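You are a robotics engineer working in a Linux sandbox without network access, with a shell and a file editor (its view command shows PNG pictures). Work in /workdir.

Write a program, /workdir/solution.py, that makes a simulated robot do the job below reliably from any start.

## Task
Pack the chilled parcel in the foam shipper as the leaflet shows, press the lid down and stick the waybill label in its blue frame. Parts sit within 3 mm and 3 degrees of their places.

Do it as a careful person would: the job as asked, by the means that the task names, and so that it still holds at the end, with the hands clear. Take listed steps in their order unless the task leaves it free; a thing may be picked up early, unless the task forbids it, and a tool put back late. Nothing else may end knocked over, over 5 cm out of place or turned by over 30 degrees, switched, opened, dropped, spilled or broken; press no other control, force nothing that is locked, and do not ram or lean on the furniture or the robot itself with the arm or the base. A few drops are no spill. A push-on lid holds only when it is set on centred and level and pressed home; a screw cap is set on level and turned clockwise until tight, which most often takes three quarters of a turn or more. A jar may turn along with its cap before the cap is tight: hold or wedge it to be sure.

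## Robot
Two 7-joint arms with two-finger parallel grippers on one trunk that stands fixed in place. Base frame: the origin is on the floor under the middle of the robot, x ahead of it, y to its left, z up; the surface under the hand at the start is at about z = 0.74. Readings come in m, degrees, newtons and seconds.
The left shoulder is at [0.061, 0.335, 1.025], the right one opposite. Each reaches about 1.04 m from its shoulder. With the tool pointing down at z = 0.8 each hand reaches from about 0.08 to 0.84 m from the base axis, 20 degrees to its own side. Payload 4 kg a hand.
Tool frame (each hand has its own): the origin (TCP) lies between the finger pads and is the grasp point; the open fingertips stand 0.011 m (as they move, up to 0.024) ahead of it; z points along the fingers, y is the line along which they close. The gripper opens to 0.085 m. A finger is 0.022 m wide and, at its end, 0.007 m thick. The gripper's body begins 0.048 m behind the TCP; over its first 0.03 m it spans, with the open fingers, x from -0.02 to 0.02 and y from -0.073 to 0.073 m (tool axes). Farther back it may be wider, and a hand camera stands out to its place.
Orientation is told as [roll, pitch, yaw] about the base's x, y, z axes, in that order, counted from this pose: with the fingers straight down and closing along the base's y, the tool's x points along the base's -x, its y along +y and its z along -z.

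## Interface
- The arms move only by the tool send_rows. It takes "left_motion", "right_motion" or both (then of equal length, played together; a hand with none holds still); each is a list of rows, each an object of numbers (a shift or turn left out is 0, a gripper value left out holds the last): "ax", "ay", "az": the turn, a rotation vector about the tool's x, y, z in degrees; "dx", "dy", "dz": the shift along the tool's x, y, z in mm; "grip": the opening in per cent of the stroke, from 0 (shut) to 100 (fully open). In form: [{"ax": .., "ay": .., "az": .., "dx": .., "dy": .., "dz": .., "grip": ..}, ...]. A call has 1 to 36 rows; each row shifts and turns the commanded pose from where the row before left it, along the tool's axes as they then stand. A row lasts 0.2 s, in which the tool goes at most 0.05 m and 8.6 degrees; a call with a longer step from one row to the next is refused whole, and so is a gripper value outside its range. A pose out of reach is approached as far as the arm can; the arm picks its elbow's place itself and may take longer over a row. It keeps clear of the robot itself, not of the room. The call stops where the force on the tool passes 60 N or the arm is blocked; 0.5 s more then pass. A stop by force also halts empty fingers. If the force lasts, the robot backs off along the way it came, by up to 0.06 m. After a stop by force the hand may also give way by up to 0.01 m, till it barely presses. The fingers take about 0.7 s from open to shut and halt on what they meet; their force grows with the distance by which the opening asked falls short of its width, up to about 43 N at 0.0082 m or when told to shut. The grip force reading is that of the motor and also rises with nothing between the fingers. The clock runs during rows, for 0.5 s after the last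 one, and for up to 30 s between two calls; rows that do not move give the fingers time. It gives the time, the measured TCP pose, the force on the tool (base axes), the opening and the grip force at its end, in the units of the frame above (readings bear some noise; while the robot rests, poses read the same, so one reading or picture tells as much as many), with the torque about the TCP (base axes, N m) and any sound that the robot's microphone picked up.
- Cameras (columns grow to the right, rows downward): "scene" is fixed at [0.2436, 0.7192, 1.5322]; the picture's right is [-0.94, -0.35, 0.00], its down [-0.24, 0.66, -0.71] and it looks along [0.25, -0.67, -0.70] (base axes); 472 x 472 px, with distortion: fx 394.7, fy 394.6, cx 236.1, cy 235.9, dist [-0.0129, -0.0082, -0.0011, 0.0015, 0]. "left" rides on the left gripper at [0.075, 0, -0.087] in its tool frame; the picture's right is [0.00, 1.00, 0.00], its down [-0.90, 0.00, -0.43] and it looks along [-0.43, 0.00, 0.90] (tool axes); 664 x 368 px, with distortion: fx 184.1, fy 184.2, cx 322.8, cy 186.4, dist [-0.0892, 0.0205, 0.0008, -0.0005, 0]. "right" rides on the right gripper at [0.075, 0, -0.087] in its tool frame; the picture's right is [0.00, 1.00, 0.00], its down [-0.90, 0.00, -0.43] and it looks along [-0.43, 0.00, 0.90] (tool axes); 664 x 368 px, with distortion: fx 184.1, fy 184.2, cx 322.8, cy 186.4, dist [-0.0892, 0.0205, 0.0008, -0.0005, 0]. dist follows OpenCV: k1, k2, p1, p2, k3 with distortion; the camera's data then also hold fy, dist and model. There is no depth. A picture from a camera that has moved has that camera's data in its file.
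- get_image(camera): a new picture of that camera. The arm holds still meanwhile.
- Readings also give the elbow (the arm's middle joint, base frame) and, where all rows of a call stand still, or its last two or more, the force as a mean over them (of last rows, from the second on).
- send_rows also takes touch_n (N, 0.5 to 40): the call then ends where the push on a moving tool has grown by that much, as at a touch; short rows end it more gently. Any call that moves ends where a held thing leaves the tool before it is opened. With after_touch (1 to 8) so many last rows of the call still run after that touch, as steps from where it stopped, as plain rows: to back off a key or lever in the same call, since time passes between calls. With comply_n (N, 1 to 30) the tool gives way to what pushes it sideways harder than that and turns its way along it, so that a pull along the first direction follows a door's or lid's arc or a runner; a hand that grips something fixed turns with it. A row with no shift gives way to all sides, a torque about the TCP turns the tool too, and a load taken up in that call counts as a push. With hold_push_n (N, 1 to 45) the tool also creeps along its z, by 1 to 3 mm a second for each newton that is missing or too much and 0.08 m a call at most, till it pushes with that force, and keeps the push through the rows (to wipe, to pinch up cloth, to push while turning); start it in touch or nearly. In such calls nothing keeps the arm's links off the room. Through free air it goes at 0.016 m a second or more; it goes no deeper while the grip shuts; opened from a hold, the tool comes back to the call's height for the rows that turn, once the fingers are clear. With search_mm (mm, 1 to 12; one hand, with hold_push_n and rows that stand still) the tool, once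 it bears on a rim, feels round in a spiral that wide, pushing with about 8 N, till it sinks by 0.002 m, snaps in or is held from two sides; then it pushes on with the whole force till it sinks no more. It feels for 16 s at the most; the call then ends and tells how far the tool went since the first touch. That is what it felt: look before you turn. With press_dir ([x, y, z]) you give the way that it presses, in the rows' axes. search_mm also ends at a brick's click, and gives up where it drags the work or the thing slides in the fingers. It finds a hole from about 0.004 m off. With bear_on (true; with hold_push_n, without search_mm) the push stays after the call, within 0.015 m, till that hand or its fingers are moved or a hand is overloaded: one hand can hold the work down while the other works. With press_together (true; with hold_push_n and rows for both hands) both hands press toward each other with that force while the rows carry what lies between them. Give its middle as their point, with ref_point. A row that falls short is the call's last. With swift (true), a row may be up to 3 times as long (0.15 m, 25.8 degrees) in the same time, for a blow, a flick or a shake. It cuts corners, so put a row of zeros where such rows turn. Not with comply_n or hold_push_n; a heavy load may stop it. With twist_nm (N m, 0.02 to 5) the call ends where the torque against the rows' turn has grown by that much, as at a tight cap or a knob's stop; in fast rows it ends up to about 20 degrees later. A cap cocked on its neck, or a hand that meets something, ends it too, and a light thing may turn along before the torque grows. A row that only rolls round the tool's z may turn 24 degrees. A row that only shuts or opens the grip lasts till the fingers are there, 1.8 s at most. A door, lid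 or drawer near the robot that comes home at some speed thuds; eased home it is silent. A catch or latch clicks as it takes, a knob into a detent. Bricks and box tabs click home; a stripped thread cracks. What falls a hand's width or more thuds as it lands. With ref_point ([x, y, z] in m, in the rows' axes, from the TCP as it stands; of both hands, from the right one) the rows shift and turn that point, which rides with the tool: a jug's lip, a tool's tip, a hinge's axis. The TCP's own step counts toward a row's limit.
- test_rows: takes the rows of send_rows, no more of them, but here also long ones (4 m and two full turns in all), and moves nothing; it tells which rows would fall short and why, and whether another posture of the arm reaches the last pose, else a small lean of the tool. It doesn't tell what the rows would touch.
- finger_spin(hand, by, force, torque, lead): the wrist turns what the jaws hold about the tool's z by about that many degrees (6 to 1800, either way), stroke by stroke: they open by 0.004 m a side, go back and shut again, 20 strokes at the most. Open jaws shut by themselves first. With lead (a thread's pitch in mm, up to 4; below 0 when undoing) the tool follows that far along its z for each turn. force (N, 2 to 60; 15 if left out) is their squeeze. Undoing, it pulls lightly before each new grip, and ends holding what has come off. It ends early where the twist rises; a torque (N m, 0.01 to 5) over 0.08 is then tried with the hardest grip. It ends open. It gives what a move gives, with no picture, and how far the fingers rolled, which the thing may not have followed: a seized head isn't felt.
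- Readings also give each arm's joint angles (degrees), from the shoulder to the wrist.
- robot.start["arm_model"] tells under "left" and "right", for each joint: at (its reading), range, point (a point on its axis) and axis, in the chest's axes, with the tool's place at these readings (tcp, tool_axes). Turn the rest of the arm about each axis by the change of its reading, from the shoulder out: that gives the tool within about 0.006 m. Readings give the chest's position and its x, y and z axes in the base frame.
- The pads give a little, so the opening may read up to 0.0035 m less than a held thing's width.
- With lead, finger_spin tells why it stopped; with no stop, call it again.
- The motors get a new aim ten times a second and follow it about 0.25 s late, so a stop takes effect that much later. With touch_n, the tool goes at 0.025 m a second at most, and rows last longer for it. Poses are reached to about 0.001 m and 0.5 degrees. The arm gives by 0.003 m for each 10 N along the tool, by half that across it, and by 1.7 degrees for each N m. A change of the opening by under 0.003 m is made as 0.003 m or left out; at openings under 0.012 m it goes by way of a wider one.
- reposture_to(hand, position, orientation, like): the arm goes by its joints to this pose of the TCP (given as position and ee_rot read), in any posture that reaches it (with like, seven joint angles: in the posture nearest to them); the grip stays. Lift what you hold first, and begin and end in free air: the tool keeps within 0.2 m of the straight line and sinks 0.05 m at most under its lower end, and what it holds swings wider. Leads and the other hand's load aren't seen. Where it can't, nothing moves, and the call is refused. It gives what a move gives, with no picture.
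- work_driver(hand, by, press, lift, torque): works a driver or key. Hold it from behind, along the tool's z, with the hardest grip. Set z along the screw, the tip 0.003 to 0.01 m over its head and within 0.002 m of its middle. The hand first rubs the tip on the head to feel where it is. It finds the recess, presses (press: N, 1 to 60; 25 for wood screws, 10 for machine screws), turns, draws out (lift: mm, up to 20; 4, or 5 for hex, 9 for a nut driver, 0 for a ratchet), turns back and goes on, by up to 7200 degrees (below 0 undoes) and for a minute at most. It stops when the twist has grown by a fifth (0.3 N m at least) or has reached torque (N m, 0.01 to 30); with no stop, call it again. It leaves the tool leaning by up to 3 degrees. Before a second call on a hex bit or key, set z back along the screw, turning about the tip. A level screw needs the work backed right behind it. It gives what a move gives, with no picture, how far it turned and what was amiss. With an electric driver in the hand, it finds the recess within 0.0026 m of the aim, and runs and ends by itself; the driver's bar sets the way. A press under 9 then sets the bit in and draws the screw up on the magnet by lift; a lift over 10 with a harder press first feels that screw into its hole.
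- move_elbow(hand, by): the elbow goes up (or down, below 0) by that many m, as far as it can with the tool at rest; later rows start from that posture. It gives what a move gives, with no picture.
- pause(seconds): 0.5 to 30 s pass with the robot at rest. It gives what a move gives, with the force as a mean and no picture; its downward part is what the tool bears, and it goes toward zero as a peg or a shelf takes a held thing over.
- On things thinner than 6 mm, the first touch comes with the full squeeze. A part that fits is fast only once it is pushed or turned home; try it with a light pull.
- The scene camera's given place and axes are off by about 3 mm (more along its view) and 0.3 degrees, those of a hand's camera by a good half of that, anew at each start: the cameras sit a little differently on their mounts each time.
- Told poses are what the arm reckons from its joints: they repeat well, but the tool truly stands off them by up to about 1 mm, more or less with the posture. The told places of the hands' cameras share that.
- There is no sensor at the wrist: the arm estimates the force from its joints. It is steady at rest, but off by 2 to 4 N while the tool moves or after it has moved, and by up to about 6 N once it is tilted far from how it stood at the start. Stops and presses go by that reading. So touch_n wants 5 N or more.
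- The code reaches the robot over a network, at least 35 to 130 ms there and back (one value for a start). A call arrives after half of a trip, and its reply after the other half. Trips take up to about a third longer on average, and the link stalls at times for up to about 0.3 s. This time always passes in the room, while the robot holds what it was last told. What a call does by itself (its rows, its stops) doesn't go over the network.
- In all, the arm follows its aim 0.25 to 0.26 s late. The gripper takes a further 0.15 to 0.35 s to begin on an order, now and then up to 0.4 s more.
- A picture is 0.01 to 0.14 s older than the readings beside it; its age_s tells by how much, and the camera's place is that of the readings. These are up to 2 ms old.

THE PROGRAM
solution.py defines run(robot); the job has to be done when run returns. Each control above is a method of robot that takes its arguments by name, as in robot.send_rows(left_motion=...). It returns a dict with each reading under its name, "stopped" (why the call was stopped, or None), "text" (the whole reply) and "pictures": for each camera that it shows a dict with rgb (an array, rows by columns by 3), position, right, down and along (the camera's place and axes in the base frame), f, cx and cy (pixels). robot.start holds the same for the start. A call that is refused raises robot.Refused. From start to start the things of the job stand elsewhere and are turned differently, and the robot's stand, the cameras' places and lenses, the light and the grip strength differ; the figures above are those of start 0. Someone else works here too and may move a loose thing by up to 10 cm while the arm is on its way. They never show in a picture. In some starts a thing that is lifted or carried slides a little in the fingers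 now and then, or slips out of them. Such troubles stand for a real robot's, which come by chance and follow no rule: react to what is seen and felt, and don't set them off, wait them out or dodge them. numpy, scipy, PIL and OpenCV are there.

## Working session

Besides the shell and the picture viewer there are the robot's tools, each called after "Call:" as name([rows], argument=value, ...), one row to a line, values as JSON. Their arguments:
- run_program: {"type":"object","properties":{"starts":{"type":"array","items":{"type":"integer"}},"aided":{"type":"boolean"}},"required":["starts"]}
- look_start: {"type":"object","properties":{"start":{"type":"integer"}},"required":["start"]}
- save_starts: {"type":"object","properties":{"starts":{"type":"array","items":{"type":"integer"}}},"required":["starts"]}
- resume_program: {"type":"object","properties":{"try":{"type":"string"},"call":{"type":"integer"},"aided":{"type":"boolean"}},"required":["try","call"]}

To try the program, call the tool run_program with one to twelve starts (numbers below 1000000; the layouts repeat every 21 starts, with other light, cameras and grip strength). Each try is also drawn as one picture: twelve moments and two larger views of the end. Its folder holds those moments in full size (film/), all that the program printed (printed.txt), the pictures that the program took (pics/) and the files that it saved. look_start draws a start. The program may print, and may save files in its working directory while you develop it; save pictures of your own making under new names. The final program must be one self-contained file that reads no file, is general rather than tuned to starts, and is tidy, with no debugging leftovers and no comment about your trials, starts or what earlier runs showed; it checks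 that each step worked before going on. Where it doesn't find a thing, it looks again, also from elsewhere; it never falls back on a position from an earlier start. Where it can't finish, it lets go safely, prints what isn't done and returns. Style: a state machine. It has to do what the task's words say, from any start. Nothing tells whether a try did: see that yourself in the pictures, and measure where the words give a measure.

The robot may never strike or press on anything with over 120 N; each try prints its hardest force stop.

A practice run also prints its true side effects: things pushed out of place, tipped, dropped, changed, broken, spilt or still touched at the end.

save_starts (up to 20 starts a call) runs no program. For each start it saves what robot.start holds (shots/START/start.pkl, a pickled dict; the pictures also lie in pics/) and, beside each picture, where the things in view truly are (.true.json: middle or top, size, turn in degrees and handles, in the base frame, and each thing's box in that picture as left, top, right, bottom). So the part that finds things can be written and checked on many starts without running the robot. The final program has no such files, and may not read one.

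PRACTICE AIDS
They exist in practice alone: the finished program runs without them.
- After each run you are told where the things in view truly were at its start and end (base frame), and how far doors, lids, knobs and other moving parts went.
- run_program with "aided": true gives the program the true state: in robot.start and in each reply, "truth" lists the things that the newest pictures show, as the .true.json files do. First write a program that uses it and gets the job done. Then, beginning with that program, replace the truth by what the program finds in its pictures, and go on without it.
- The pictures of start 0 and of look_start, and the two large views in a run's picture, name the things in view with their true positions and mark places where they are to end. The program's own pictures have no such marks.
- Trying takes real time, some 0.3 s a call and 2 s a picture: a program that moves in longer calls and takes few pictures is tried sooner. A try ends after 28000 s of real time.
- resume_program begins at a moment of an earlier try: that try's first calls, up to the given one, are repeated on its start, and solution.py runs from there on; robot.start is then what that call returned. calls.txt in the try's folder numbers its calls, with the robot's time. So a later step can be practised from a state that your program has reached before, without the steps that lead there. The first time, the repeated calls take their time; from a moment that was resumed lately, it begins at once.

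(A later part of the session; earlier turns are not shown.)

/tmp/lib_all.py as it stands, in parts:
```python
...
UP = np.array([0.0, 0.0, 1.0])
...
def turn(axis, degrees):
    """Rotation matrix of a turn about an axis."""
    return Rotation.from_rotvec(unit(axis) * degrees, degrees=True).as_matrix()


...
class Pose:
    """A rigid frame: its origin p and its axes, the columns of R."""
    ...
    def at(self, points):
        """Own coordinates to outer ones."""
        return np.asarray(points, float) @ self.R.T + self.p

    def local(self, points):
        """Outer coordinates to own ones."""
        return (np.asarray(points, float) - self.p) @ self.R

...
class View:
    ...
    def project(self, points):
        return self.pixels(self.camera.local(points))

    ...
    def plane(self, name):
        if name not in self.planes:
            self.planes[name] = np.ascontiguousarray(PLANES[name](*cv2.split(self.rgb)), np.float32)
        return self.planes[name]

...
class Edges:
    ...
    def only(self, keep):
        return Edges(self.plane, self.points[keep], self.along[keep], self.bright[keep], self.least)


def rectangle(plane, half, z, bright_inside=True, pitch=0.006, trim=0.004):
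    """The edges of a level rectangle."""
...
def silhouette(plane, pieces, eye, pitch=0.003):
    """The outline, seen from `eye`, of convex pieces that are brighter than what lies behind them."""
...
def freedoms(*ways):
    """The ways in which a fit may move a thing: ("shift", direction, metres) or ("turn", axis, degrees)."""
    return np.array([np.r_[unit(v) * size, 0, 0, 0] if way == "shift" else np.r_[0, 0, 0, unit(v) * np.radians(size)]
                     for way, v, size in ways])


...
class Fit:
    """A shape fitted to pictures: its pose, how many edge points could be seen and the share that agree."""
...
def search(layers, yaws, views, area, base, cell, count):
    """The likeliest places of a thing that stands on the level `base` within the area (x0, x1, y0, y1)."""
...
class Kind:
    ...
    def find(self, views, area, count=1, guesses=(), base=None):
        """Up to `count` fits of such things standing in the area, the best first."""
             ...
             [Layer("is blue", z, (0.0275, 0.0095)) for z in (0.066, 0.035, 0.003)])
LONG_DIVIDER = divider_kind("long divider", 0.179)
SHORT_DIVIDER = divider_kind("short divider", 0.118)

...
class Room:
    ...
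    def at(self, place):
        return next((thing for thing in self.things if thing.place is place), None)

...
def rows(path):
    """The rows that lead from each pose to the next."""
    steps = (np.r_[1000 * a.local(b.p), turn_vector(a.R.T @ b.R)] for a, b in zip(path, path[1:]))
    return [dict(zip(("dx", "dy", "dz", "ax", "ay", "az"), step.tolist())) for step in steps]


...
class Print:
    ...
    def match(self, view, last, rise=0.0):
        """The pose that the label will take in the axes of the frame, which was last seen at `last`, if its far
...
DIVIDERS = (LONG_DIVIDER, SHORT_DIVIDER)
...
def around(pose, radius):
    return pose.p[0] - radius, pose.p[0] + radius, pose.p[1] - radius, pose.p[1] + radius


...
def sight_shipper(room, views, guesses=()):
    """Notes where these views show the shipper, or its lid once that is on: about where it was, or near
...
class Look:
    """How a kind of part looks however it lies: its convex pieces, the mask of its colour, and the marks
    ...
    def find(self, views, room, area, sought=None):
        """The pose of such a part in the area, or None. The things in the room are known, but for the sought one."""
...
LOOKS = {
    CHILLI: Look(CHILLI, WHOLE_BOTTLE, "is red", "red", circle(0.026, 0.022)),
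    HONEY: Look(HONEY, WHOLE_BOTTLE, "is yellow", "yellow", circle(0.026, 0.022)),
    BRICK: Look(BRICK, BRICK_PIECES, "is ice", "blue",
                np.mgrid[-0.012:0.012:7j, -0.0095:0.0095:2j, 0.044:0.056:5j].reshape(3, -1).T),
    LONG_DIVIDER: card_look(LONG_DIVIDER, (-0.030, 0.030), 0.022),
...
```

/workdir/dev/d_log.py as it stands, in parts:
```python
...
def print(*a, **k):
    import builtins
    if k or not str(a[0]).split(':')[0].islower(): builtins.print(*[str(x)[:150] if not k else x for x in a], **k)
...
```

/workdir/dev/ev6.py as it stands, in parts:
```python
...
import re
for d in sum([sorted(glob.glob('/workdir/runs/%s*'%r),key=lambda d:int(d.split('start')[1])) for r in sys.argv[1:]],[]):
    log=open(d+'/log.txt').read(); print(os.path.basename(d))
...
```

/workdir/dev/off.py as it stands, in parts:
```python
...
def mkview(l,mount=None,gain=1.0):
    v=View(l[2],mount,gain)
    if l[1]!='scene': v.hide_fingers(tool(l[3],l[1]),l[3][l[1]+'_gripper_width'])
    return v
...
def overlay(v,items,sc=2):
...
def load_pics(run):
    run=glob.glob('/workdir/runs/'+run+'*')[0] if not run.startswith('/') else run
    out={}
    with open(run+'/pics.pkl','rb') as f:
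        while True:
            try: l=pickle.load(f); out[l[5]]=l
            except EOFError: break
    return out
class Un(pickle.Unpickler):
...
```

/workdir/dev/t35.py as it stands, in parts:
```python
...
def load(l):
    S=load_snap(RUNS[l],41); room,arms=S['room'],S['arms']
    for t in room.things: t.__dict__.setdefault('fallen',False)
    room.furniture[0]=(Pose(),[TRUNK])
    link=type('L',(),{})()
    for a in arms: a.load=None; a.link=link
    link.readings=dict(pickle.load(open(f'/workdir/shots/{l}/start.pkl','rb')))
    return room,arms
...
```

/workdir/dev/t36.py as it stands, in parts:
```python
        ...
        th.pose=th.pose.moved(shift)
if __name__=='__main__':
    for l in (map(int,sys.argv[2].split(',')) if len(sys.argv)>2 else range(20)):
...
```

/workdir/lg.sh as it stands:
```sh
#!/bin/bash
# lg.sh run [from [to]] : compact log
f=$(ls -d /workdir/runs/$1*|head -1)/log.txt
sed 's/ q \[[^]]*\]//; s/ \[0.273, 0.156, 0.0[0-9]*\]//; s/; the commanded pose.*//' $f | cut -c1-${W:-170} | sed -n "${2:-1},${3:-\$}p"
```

View /workdir/v/c1.png

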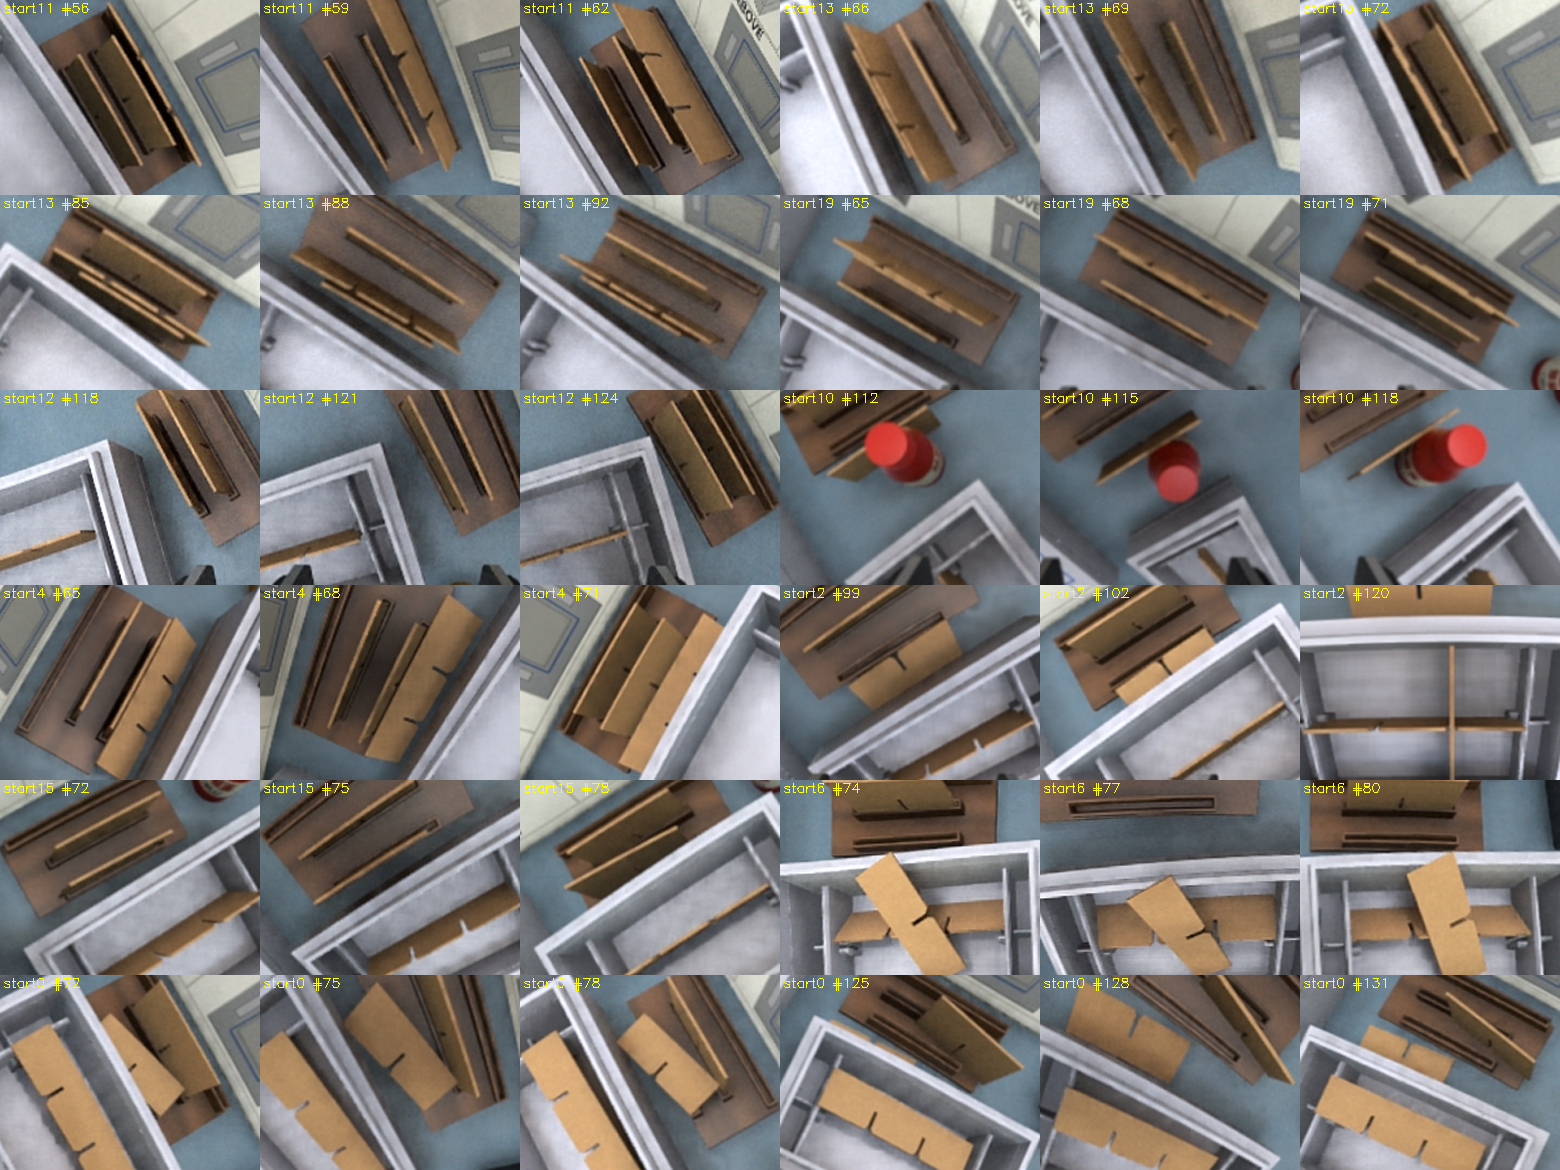

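```bash
cd /workdir/dev && cat > st3.py <<'E'
import glob,re,os,numpy as np
R={}
for d in sorted(glob.glob('/workdir/runs/07[023]*')):
    log=open(d+'/log.txt').read(); kind=state=None; forced=False
    for l in log.split('\n'):
        m=re.match(r'== (\w+) #\d+ t\S+ ?(.*?)( left| right|$)',l)
        if m:
            state=m[1]
            if state=='approach': kind=m[2]
        m=re.search(r'pic \w+ \| true-believed \w+ (\[.*?\]) yaw \S+ tilt (\d+)',l)
        if m: err=(np.linalg.norm(eval(m[1])),int(m[2]))
        m=re.search(r'fit\[(stands_packed|locate)\] share (\S+) n(\d+) shift (\[.*?\])',l)
        if m and 'divider' in kind: R.setdefault((m[1],kind[:5],'ok' if err[0]<4 and err[1]<5 else 'BAD'),[]).append((float(m[2]),os.path.basename(d)[-7:],round(err[0]),err[1]))
for k,v in R.items(): v.sort(); print(k,len(v),[x[0] for x in v[:12]] if k[2]=='ok' else v)
E
python3 st3.py
cat > cs.py <<'E'
# cases of fallen dividers: (run, call, snapshot, views, truth of the dividers)
from off import *
def cases(*runs):
    out=[]
    for d in sum([sorted(glob.glob('/workdir/runs/%s*'%r),key=lambda d:int(d.split('start')[1])) for r in runs],[]):
        P=load_pics(d); last=None
        for f in sorted(glob.glob(d+'/snap/*_seek.pkl')):
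            n=int(os.path.basename(f)[:4]); S=Un(open(f,'rb')).load()
            if not S.get('sought') or S['sought'].kind not in DIVIDERS: continue
            ns=[]
            for k in sorted(k for k in P if k>n):
                if P[k][0]!='seek': break
                ns.append(k)
            ns=ns[:3]; arms={a.hand:a for a in S['arms']}
            T=[]
            for k in ns: T+=[t for t in P[k][4] if t['name'] in('long divider','short divider') and not any(np.linalg.norm(np.subtract(t['centre'],u['centre']))<0.003 and t['name']==u['name'] for u in T)]
            key=np.round(sorted(t['centre'] for t in T),3)
            if last is not None and key.shape==last.shape and np.abs(key-last).max()<0.004: continue
            last=key
            out.append((os.path.basename(d)[1:].replace('_start','/'),n,f,[(P[k],arms[P[k][1]].mount,arms[P[k][1]].gain) for k in ns],T))
    return out
def opened(c):
    S=Un(open(c[2],'rb')).load(); return S,[mkview(*v) for v in c[3]]
if __name__=='__main__':
    C=cases(*sys.argv[1:]); pickle.dump([(a,b,f,[(l,(m.p,m.R),g) for l,m,g in vs],T) for a,b,f,vs,T in C],open('/tmp/cards.pkl','wb')); print(len(C),[(c[0],c[1]) for c in C])
def load_cases(): return [(a,b,f,[(l,Pose(*m),g) for l,m,g in vs],T) for a,b,f,vs,T in pickle.load(open('/tmp/cards.pkl','rb'))]
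E
python3 cs.py 072_start84 072_start86 073
```

```text
('locate', 'long ', 'ok') 36 [0.66, 0.7, 0.71, 0.73, 0.78, 0.79, 0.82, 0.84, 0.87, 0.87, 0.88, 0.88]
('stands_packed', 'long ', 'ok') 29 [0.81, 0.89, 0.97, 0.97, 0.97, 0.97, 0.98, 0.99, 0.99, 0.99, 0.99, 0.99]
('locate', 'short', 'ok') 57 [0.72, 0.73, 0.75, 0.83, 0.84, 0.84, 0.88, 0.88, 0.89, 0.89, 0.89, 0.89]
('stands_packed', 'short', 'ok') 54 [0.86, 0.91, 0.92, 0.94, 0.97, 0.97, 0.98, 0.98, 0.98, 0.98, 0.98, 0.98]
('locate', 'short', 'BAD') 5 [(0.28, 'start12', 3, 10), (0.41, 'start10', 3, 10), (0.44, 'start16', 3, 10), (0.67, 'start86', 105, 98), (0.73, '_start3', 4, 10)]
('stands_packed', 'long ', 'BAD') 3 [(0.41, '_start0', 22, 90), (0.43, '_start6', 20, 58), (0.62, 'start15', 8, 13)]
('stands_packed', 'short', 'BAD') 3 [(0.08, '_start3', 27, 90), (0.08, '_start3', 27, 90), (0.14, '_start3', 27, 90)]
40 [('72/84', 94), ('72/86', 98), ('72/86', 112), ('72/86', 135), ('72/86', 159), ('72/86', 173), ('72/86', 201), ('72/86', 215), ('73/0', 69), ('73/0', 86), ('73/0', 113), ('73/0', 160), ('73/2', 51), ('73/2', 93), ('73/2', 128), ('73/2', 154), ('73/2', 200), ('73/2', 223), ('73/3', 52), ('73/3', 98), ('73/3', 206), ('73/4', 53), ('73/4', 79), ('73/4', 102), ('73/4', 125), ('73/4', 142), ('73/4', 170), ('73/6', 71), ('73/10', 55), ('73/10', 100), ('73/11', 53), ('73/12', 51), ('73/12', 106), ('73/13', 54), ('73/15', 69), ('73/16', 53), ('73/16', 110), ('73/16', 130), ('73/16', 187), ('73/19', 53)]
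```

```bash
cd /workdir/dev && cat > t37.py <<'E'
from cs import *
C=load_cases(); rows=[]
for i in (21,29,30,33):
    S,V=opened(C[i]); row=[]
    for v in V[:2]:
        c=np.mean([t['centre'] for t in C[i][4]],0); u=v.project(c[None])[0]
        for im in (np.clip(v.rgb*1.3,0,255)[...,::-1],cv2.cvtColor(np.clip(v.plane('is card')*255,0,255),cv2.COLOR_GRAY2BGR),cv2.cvtColor(np.clip(v.plane('yellow')*3+50,0,255),cv2.COLOR_GRAY2BGR)):
            row.append(cv2.resize(cv2.getRectSubPix(im.astype(np.uint8).copy(),(170,150),(float(u[0]),float(u[1]))),None,fx=1.5,fy=1.5,interpolation=cv2.INTER_CUBIC))
    rows.append(np.hstack(row))
cv2.imwrite('/workdir/v/c2.png',np.vstack(rows))
E
python3 t37.py
```

```text
(no output)
```

View /workdir/v/c2.png

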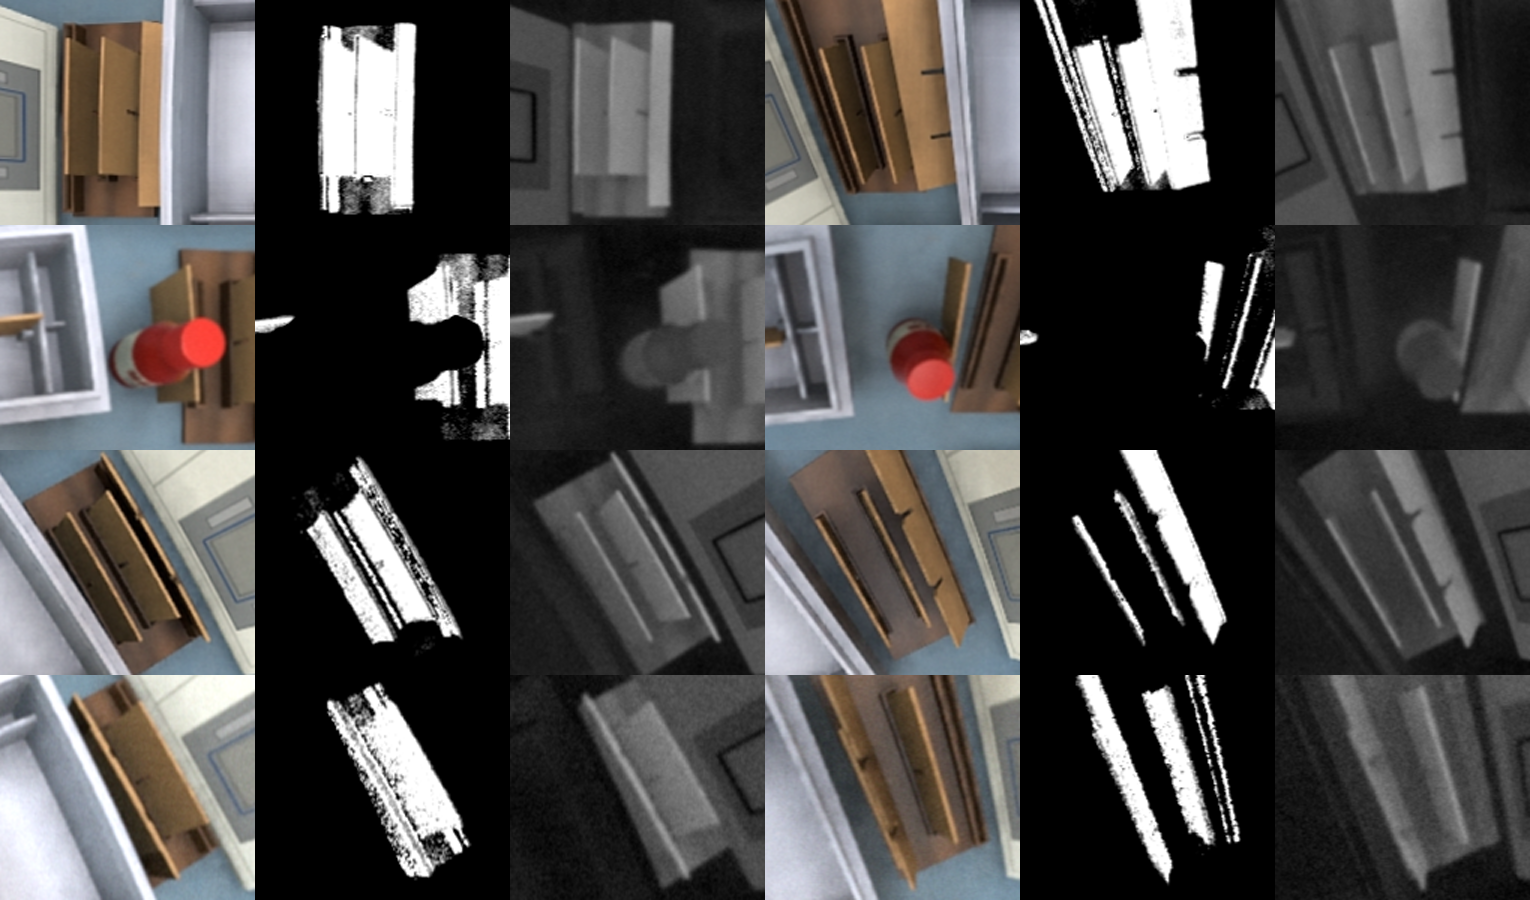

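```bash
cd /workdir/dev && sed -i 's/            ns=ns\[:3\]; arms=/            if not ns: continue\n            ns=ns[:3]; arms=/' cs.py && python3 cs.py 072_start84 072_start86 073 >/dev/null && sed -i 's/^    print(i,\*c\[:2\],th.kind.name\[:2\],err(p,th.kind,c\[4\]),/    if i>16: print(i,*c[:2],th.kind.name[:2],err(p,th.kind,c[4]),/' t38.py && time python3 t38.py
```

```text
17 73/3 52 lo e 5.1 tilt  57/ 48 -> e 2.5 tilt  44/ 48 share 0.35 n382
18 ('73/3', 98) none
19 73/3 206 sh e 2.4 tilt  93/ 90 -> e 2.5 tilt  89/ 90 share 0.93 n328
20 73/4 53 lo e 3.2 tilt 117/113 -> e 0.7 tilt 112/113 share 0.79 n264
21 73/4 79 lo e 1.2 tilt 112/113 -> e 1.1 tilt 114/113 share 0.95 n370
22 73/4 102 lo e 2.5 tilt 116/112 -> e 1.5 tilt 113/112 share 0.97 n381
23 73/4 125 lo e 1.3 tilt 115/112 -> e 1.2 tilt 114/112 share 0.94 n378
24 73/4 142 lo e 2.6 tilt  90/ 97 -> e 1.4 tilt  98/ 97 share 0.97 n370
25 73/6 71 sh e 2.7 tilt  94/ 99 -> e 1.0 tilt 101/ 99 share 0.86 n313
26 73/10 55 lo e 4.2 tilt  10/ 16 -> e 0.9 tilt  16/ 16 share 0.61 n413
27 73/10 100 sh e 3.1 tilt   0/  0 -> e 1.8 tilt   1/  0 share 0.66 n205
28 73/11 53 lo e 2.4 tilt  36/ 34 -> e 1.7 tilt  40/ 34 share 0.75 n415
29 73/12 51 lo e 1.7 tilt  48/ 48 -> e 1.0 tilt  48/ 48 share 0.48 n370
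30 73/12 106 sh e 2.1 tilt   6/  7 -> e 2.4 tilt  16/  7 share 0.61 n314
31 73/13 54 lo e 1.2 tilt  20/ 21 -> e 5.8 tilt  25/ 21 share 0.41 n389
32 73/15 69 sh e 4.8 tilt   2/  6 -> e 3.3 tilt   6/  6 share 0.68 n276
33 73/16 53 lo e 1.4 tilt  34/ 39 -> e 8.4 tilt  45/ 39 share 0.39 n411
34 73/16 110 sh e 1.9 tilt  86/ 89 -> e 0.9 tilt  88/ 89 share 0.94 n330
35 73/16 130 sh e 1.1 tilt  88/ 89 -> e 0.7 tilt  88/ 89 share 0.94 n330
36 73/16 187 sh e 6.0 tilt   1/  0 -> e 2.2 tilt   2/  0 share 0.47 n291
37 73/19 53 lo e 3.1 tilt  19/ 20 -> e 1.2 tilt  18/ 20 share 0.47 n367
real	0m29.614s
user	0m29.536s
sys	0m0.300s
```

```bash
cd /workdir/dev && cat > t39.py <<'E'
from t38 import *
def shape_of(kind,guess,room,sought):
    def shape(eye):
        e=silhouette(PL,[kind.corners],eye); e.least=LEAST
        out=[e]
        up=np.sign(guess.R[2,2])
        if abs(guess.R[2,2])>0.5:
            top=rectangle(PL,kind.bodies[0].half[:2],0.022+0.022*up,pitch=0.003,trim=0.001)
            out=[e.only(np.abs(e.points[:,2]-0.022-0.022*up)>0.001),top]
        return [e.only(~hidden(room,guess.at(e.points),guess.at(eye),sought)) for e in out]
    return shape
def refine(kind,guess,views,room,sought):
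    free=freedoms(*[('shift',v,0.008) for v in np.eye(3)],('turn',guess.R[:,0],20),('turn',guess.R[:,1],5),('turn',guess.R[:,2],5))
    free[3:,:3]=np.cross(free[3:,3:],-guess.R[:,2]*0.022)
    return Fit(shape_of(kind,guess,room,sought),guess,views,free,reaches=(5,3,3,2,2))
def crop(v,items,c,sz=(150,130),sc=2):
    v=copy.copy(v); v.rgb=v.rgb*1.4; v.clear=np.ones_like(v.clear); im=overlay(v,[],sc)
    for shape,pose in items:
        for e in shape(pose.local(v.camera.p)):
            for u in v.project(pose.at(e.points)): im[int(np.clip((u[1]+.5)*sc,0,735)),int(np.clip((u[0]+.5)*sc,0,1327))]=(255,255,0)
    u=v.project(c[None])[0]*sc
    return cv2.getRectSubPix(im,(sz[0]*sc,sz[1]*sc),(float(round(u[0]))+.5,float(round(u[1]))+.5))
if __name__=='__main__':
  C=load_cases(); cache=pickle.load(open('/tmp/cf.pkl','rb')); ims=[]
  for i in map(int,sys.argv[1].split(',')):
    c=C[i]; S,V=opened(c); room,th=S['room'],S['sought']; sight_shipper(room,V); p=Pose(*cache[i])
    fits=[refine(th.kind,(p@Pose(UP*.022,turn((1,0,0),a))@Pose((0,s,-.022))),V,room,th) for a in (0,12,-12) for s in (0,.004,-.004)]
    f=max(fits,key=lambda f:f.share*f.seen)
    print(i,*c[:2],th.kind.name[:2],err(p,th.kind,c[4]),'->',err(f.pose,th.kind,c[4]),'share %.2f n%d'%(f.share,f.seen),flush=True)
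    ims+=[crop(v,[(shape_of(th.kind,f.pose,room,th),f.pose)],f.pose.p) for v in V]
  ims=ims[:18]
  cv2.imwrite('/workdir/v/c3.png',np.vstack([np.hstack(ims[i:i+6]) for i in range(0,len(ims)-5,6)]))
E
python3 t39.py 17,31,33,30,32,37,0,12,26,27,28,29,36
```

```text
17 73/3 52 lo e 5.1 tilt  57/ 48 -> e 9.4 tilt  47/ 48 share 0.29 n595
31 73/13 54 lo e 1.2 tilt  20/ 21 -> e 4.5 tilt  26/ 21 share 0.31 n554Traceback (most recent call last):
  File "/workdir/dev/t39.py", line 27, in <module>
    fits=[refine(th.kind,(p@Pose(UP*.022,turn((1,0,0),a))@Pose((0,s,-.022))),V,room,th) for a in (0,12,-12) for s in (0,.004,-.004)]
          ~~~~~~^^^^^^^^^^^^^^^^^^^^^^^^^^^^^^^^^^^^^^^^^^^^^^^^^^^^^^^^^^^^^^^^^^^^^^^
  File "/workdir/dev/t39.py", line 15, in refine
    return Fit(shape_of(kind,guess,room,sought),guess,views,free,reaches=(5,3,3,2,2))
  File "/tmp/lib_all.py", line 487, in __init__
    found = traces(shape, self.pose, views, reach)
  File "/tmp/lib_all.py", line 455, in traces
    found = [Trace(view, edges, pose, reach) for view in views for edges in shape(pose.local(view.camera.p))]
                                                                            ~~~~~^^^^^^^^^^^^^^^^^^^^^^^^^^^
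  File "/workdir/dev/t39.py", line 10, in shape
    return [e.only(~hidden(room,guess.at(e.points),guess.at(eye),sought)) for e in out]
                    ~~~~~~^^^^^^^^^^^^^^^^^^^^^^^^^^^^^^^^^^^^^^^^^^^^^^
  File "/workdir/dev/t38.py", line 8, in hidden
    return np.any([blocks(b,t.pose.local(points),t.pose.local(eye)) for t in room.things if t is not sought and apart(t.pose,Pose(points[0]))<0.3 for b in t.kind.bodies],0)
                                                                                                                                  ~~~~~~^^^
IndexError: index 0 is out of bounds for axis 0 with size 0
```

View /workdir/v/c3.png

```text
The path /workdir/v/c3.png does not exist. Please provide a valid path.
```

```bash
cd /workdir/dev && sed -i 's/ and apart(t.pose,Pose(points\[0\]))<0.3 for b/ and apart(t.pose,Pose(eye))<0.4 for b/' t38.py && python3 t39.py 17,31,33,30,32,37,0,12,26,27,28,29,36
```

```text
17 73/3 52 lo e 5.1 tilt  57/ 48 -> e 9.4 tilt  47/ 48 share 0.29 n595
31 73/13 54 lo e 1.2 tilt  20/ 21 -> e 4.5 tilt  26/ 21 share 0.31 n554
33 73/16 53 lo e 1.4 tilt  34/ 39 -> e 7.0 tilt  41/ 39 share 0.32 n567
30 73/12 106 sh e 2.1 tilt   6/  7 -> e 1.5 tilt  12/  7 share 0.68 n398
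32 73/15 69 sh e 4.8 tilt   2/  6 -> e 3.5 tilt   8/  6 share 0.59 n437
37 73/19 53 lo e 3.1 tilt  19/ 20 -> e 1.2 tilt  15/ 20 share 0.39 n586
0 72/84 94 sh e 4.0 tilt   7/ 10 -> e 3.9 tilt  15/ 10 share 0.48 n460
12 73/2 51 lo e 5.3 tilt   0/  0 -> e 2.3 tilt   4/  0 share 0.54 n574
26 73/10 55 lo e 4.2 tilt  10/ 16 -> e 0.9 tilt  16/ 16 share 0.50 n596
27 73/10 100 sh e 3.1 tilt   0/  0 -> e 0.4 tilt   1/  0 share 0.52 n394
28 73/11 53 lo e 2.4 tilt  36/ 34 -> e 1.5 tilt  40/ 34 share 0.65 n643
29 73/12 51 lo e 1.7 tilt  48/ 48 -> e 3.7 tilt  32/ 48 share 0.31 n530
36 73/16 187 sh e 6.0 tilt   1/  0 -> e 1.2 tilt   2/  0 share 0.47 n443
```

View /workdir/v/c3.png

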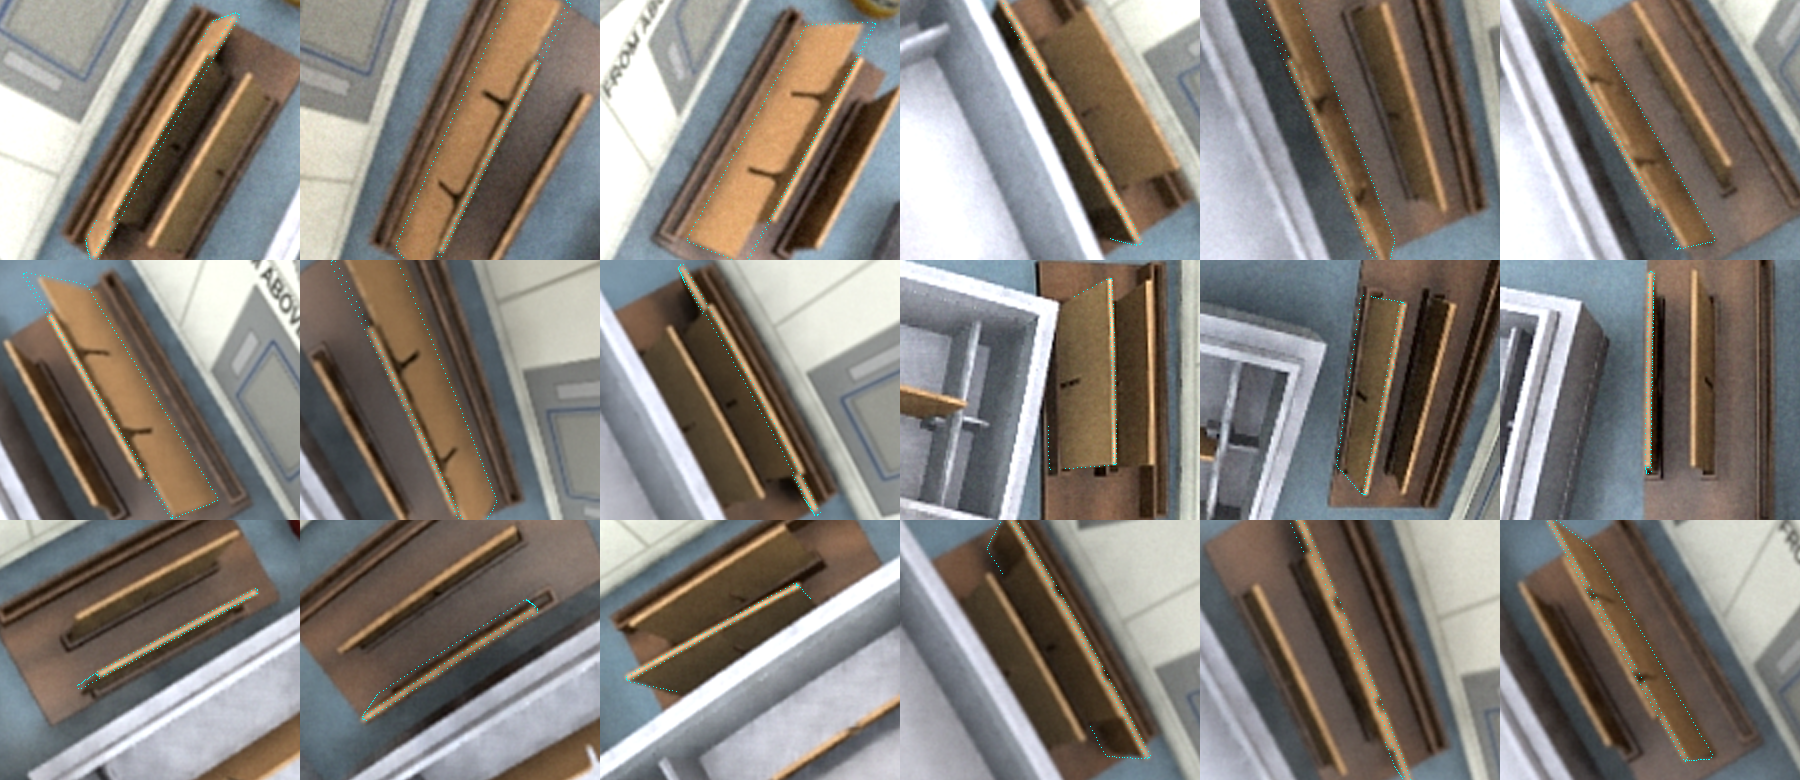

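```bash
cd /workdir/dev && cat > t40.py <<'E'
from t39 import *
C=load_cases(); ims=[]
_ov=Look.overlaps
def ov(self,sights,centres,turns,every):
    r=_ov(self,sights,centres,turns,every); Look.last=(r,centres,turns); return r
Look.overlaps=ov
for i in map(int,sys.argv[1].split(',')):
    c=C[i]; S,V=opened(c); room,th=S['room'],S['sought']; sight_shipper(room,V)
    p=LOOKS[th.kind].find(V,room,around(th.pose,0.2),th); r,ce,tu=Look.last; k=r[0].sum(0).argmax()
    pose=Pose(ce[k],tu[k])@Pose(-UP*.022)
    print(i,c[:2],bool(p),err(pose,th.kind,c[4]),(r[0,:,k]/r[1,:,k]).round(2),r[1,:,k].round(3),[(t['name'][:2],t['centre'],t['tilt']) for t in c[4]] if not p else '')
    ims+=[crop(v,[(th.kind.outline,pose)],pose.p) for v in V]
cv2.imwrite('/workdir/v/c3.png',np.hstack(ims[:6]))
E
python3 t40.py 18,27,0,12,26,30,32,36
```

```text
18 ('73/3', 98) False e 3.4 tilt  14/ 15 [-0.24 -0.35  0.74] [0.023 0.006 0.043] [('lo', [0.484, 0.076, 0.777], 0), ('sh', [0.722, 0.03, 0.767], 10), ('sh', [0.631, 0.044, 0.762], 15)]
27 ('73/10', 100) True e 5.4 tilt   1/  0 [0.26 0.16 0.06] [0.033 0.027 0.02 ] 
0 ('72/84', 94) True e 4.0 tilt   7/ 10 [0.31 0.59 0.84] [0.011 0.023 0.043] 
12 ('73/2', 51) True e 5.1 tilt 180/  0 [0.71 0.57 0.62] [0.053 0.038 0.025] 
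26 ('73/10', 55) True e 4.2 tilt 170/ 16 [0.23 0.78 0.75] [0.043 0.029 0.039] 
30 ('73/12', 106) True e 2.1 tilt   6/  7 [0.48 0.68 0.04] [0.037 0.035 0.014] 
32 ('73/15', 69) True e 4.8 tilt   2/  6 [0.39 0.6  0.46] [0.012 0.013 0.03 ] 
36 ('73/16', 187) True e 6.0 tilt   1/  0 [0.59 0.09 0.78] [0.022 0.008 0.04 ] 
```

View /workdir/v/c3.png

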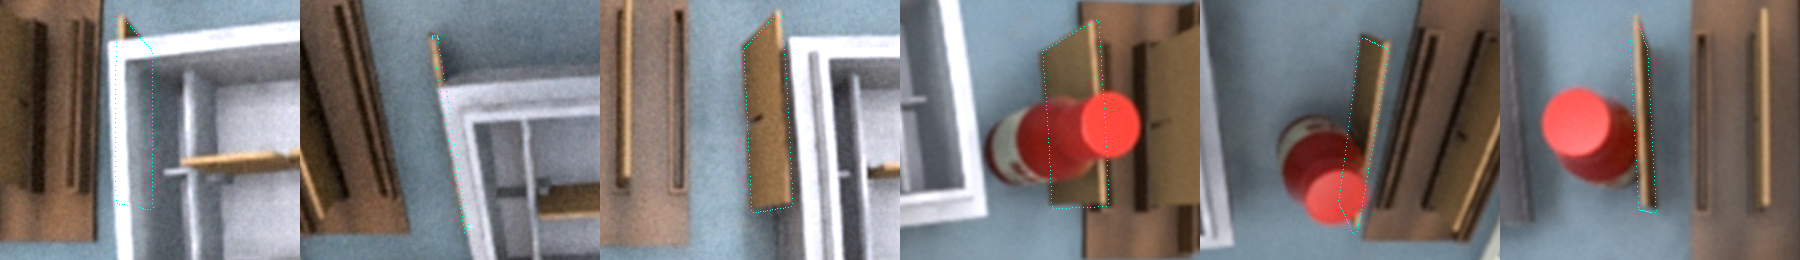

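```bash
cd /workdir && W=150 ./lg.sh 073_start12 | awk '/== take #126/,/== retry #14/' | grep -v "send_ r" | head -40; W=130 ./lg.sh 073_start11 | grep -A4 "== approach" | sed -n 7,17p; W=130 ./lg.sh 073_start0 | awk '/== take #80/,/== recover/'; W=130 ./lg.sh 073_start16 | awk '/== approach #119/,/setback/'
```

```text
== take #126 t166.6 
== carry #130 t172.6 
== show_divider #130 t172.6 
  #133 test left hand would fall short: row 12, 13, 14, 15, 16, 17, 18, 19, 20, 21 (row 12: joint 7 at its end (1 is at the shoulder); short by 0.013 
  #134 test left hand would fall short: row 12, 13, 14, 15, 16, 17, 18, 19, 20, 21 (row 12: joint 5, 6 at its end (1 is at the shoulder); short by 0.0
  #135 t178.1 send_ l n2 [0.4196, 0.4507, 1.0187] F [-0.5, 0.4, 0.3] w 0.0852 0.1 
  #136 t188.5 repos l n0 [0.6641, 0.1646, 0.9296] F [-0.9, -2.9, 0.8] w 0.0852 0.2 
  #137 t189.4 send_ l n2 [0.6642, 0.1645, 0.9296] F [-0.9, -2.9, 0.8] w 0.0852 0.0 
  #138 pic left | true-believed tool [0.8, 0.3, -4.9] yaw -0.3 tilt 0 | shipper [-0.4, -0.5] -0.3
     fit[align_on_finger] share 0.42 n50 shift [-0.1, 0.0, -0.0] turn 0.0
     fit[note_slide] share 0.64 n91 shift [-0.2, 0.8, -5.6] turn 0.4
     fit[note_slide] share 0.64 n91 shift [-0.2, 0.7, -5.8] turn 0.5
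== carry #138 t189.4 
  #140 t194.5 send_ l n22 [0.4198, 0.4495, 1.0199] F [0.6, 0.3, -0.3] w 0.0852 0.1 
  #143 pic right | true-believed tool [0.5, 0.4, -4.9] yaw -0.3 tilt 0 | shipper [-0.4, -0.5] -0.3
     fit[sight_shipper] share 1.00 n210 shift [0.2, 0.0, 0.0] turn 0.0
== insert #143 t197.7 
!! setback the short divider doesn't go in
== recover #147 t207.5 
  #149 t211.0 send_ l n2 [0.4197, 0.4494, 1.02] F [0.4, 0.1, 0.4] w 0.0852 0.0 
== retry #149 t211.0 
== approach #62 t80.2 long divider right pitch 0 lean 13 depth 40 cost 4
  #64 t87.9 send_ r n11 [0.7233, -0.0696, 0.8404] F [0.6, -0.3, -1.3] w 0.0197 0.1 
== take #64 t87.9 
  #65 t88.9 send_ r n2 [0.7285, -0.0702, 0.829] F [0.2, 0.4, -2.5] w 0.0197 0.0 
  #66 t91.0 send_ r n10 [0.7393, -0.0704, 0.8125] F [0.9, 0.4, -0.4] w 0.0197 0.0 stopped in row 7 (right hand): the force on the 
--
== approach #77 t100.4 long divider right pitch 0 lean 8 depth 30 cost 3
  #79 t108.8 send_ r n14 [0.733, -0.0714, 0.8284] F [0.8, 1.9, -2.4] w 0.0201 0.1 
== take #79 t108.8 
  #80 t109.8 send_ r n2 [0.7376, -0.0709, 0.8162] F [1.8, -0.2, -1.2] w 0.0201 0.1 
  #81 t111.2 send_ r n8 [0.7412, -0.0709, 0.8124] F [0.7, 0.8, 0.8] w 0.0201 0.1 stopped in row 4 (right hand): the force on the t
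== take #80 t110.5 
  #81 t111.5 send_ r n2 [0.7083, -0.1578, 0.8117] F [-0.6, -0.1, -0.2] w 0.0611 0.1 
  #82 t114.0 send_ r n10 [0.7032, -0.1293, 0.7772] F [-0.3, 0.1, 1.7] w 0.0611 0.0 
  #83 t119.6 send_ r n1 [0.7015, -0.1289, 0.7804] F [-10.3, 0.0, 8.1] w 0.0455 43.0 
  #84 t121.4 send_ r n4 [0.711, -0.1308, 0.8004] F [8.0, 2.3, 2.2] w 0.0092 42.8 
== carry #84 t121.4 
!! setback the short divider has slipped out
== recover #84 t121.4 
== approach #119 t164.3 short divider right pitch 0 lean 0 depth 40 cost 5
  #121 t175.8 send_ r n7 [0.5822, -0.1771, 0.8686] F [0.5, 1.4, 0.6] w 0.0608 0.0 
== take #121 t175.8 
  #122 t176.7 send_ r n2 [0.5826, -0.1778, 0.8554] F [-0.3, 1.6, 1.4] w 0.0608 0.2 
  #123 t179.5 send_ r n11 [0.5848, -0.1786, 0.8154] F [0.5, 3.4, 8.3] w 0.0619 2.2 
  #124 t180.4 send_ r n2 [0.5844, -0.1782, 0.8135] F [0.6, 4.8, 11.1] w 0.0624 3.9 
  #125 t181.4 send_ r n2 [0.5839, -0.1783, 0.813] F [0.2, 6.9, 13.0] w 0.0632 5.1 
  #126 t182.3 send_ r n2 [0.583, -0.1779, 0.812] F [0.2, 8.6, 13.8] w 0.0637 6.3 
  #127 t184.2 send_ r n1 [0.5841, -0.1751, 0.819] F [-2.4, 10.0, 23.7] w 0.0252 28.7 
  #128 t187.9 send_ r n1 [0.5869, -0.1751, 0.8323] F [-0.1, 1.9, 1.6] w 0.0608 0.0 
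!! setback the fingers missed the short divider
```

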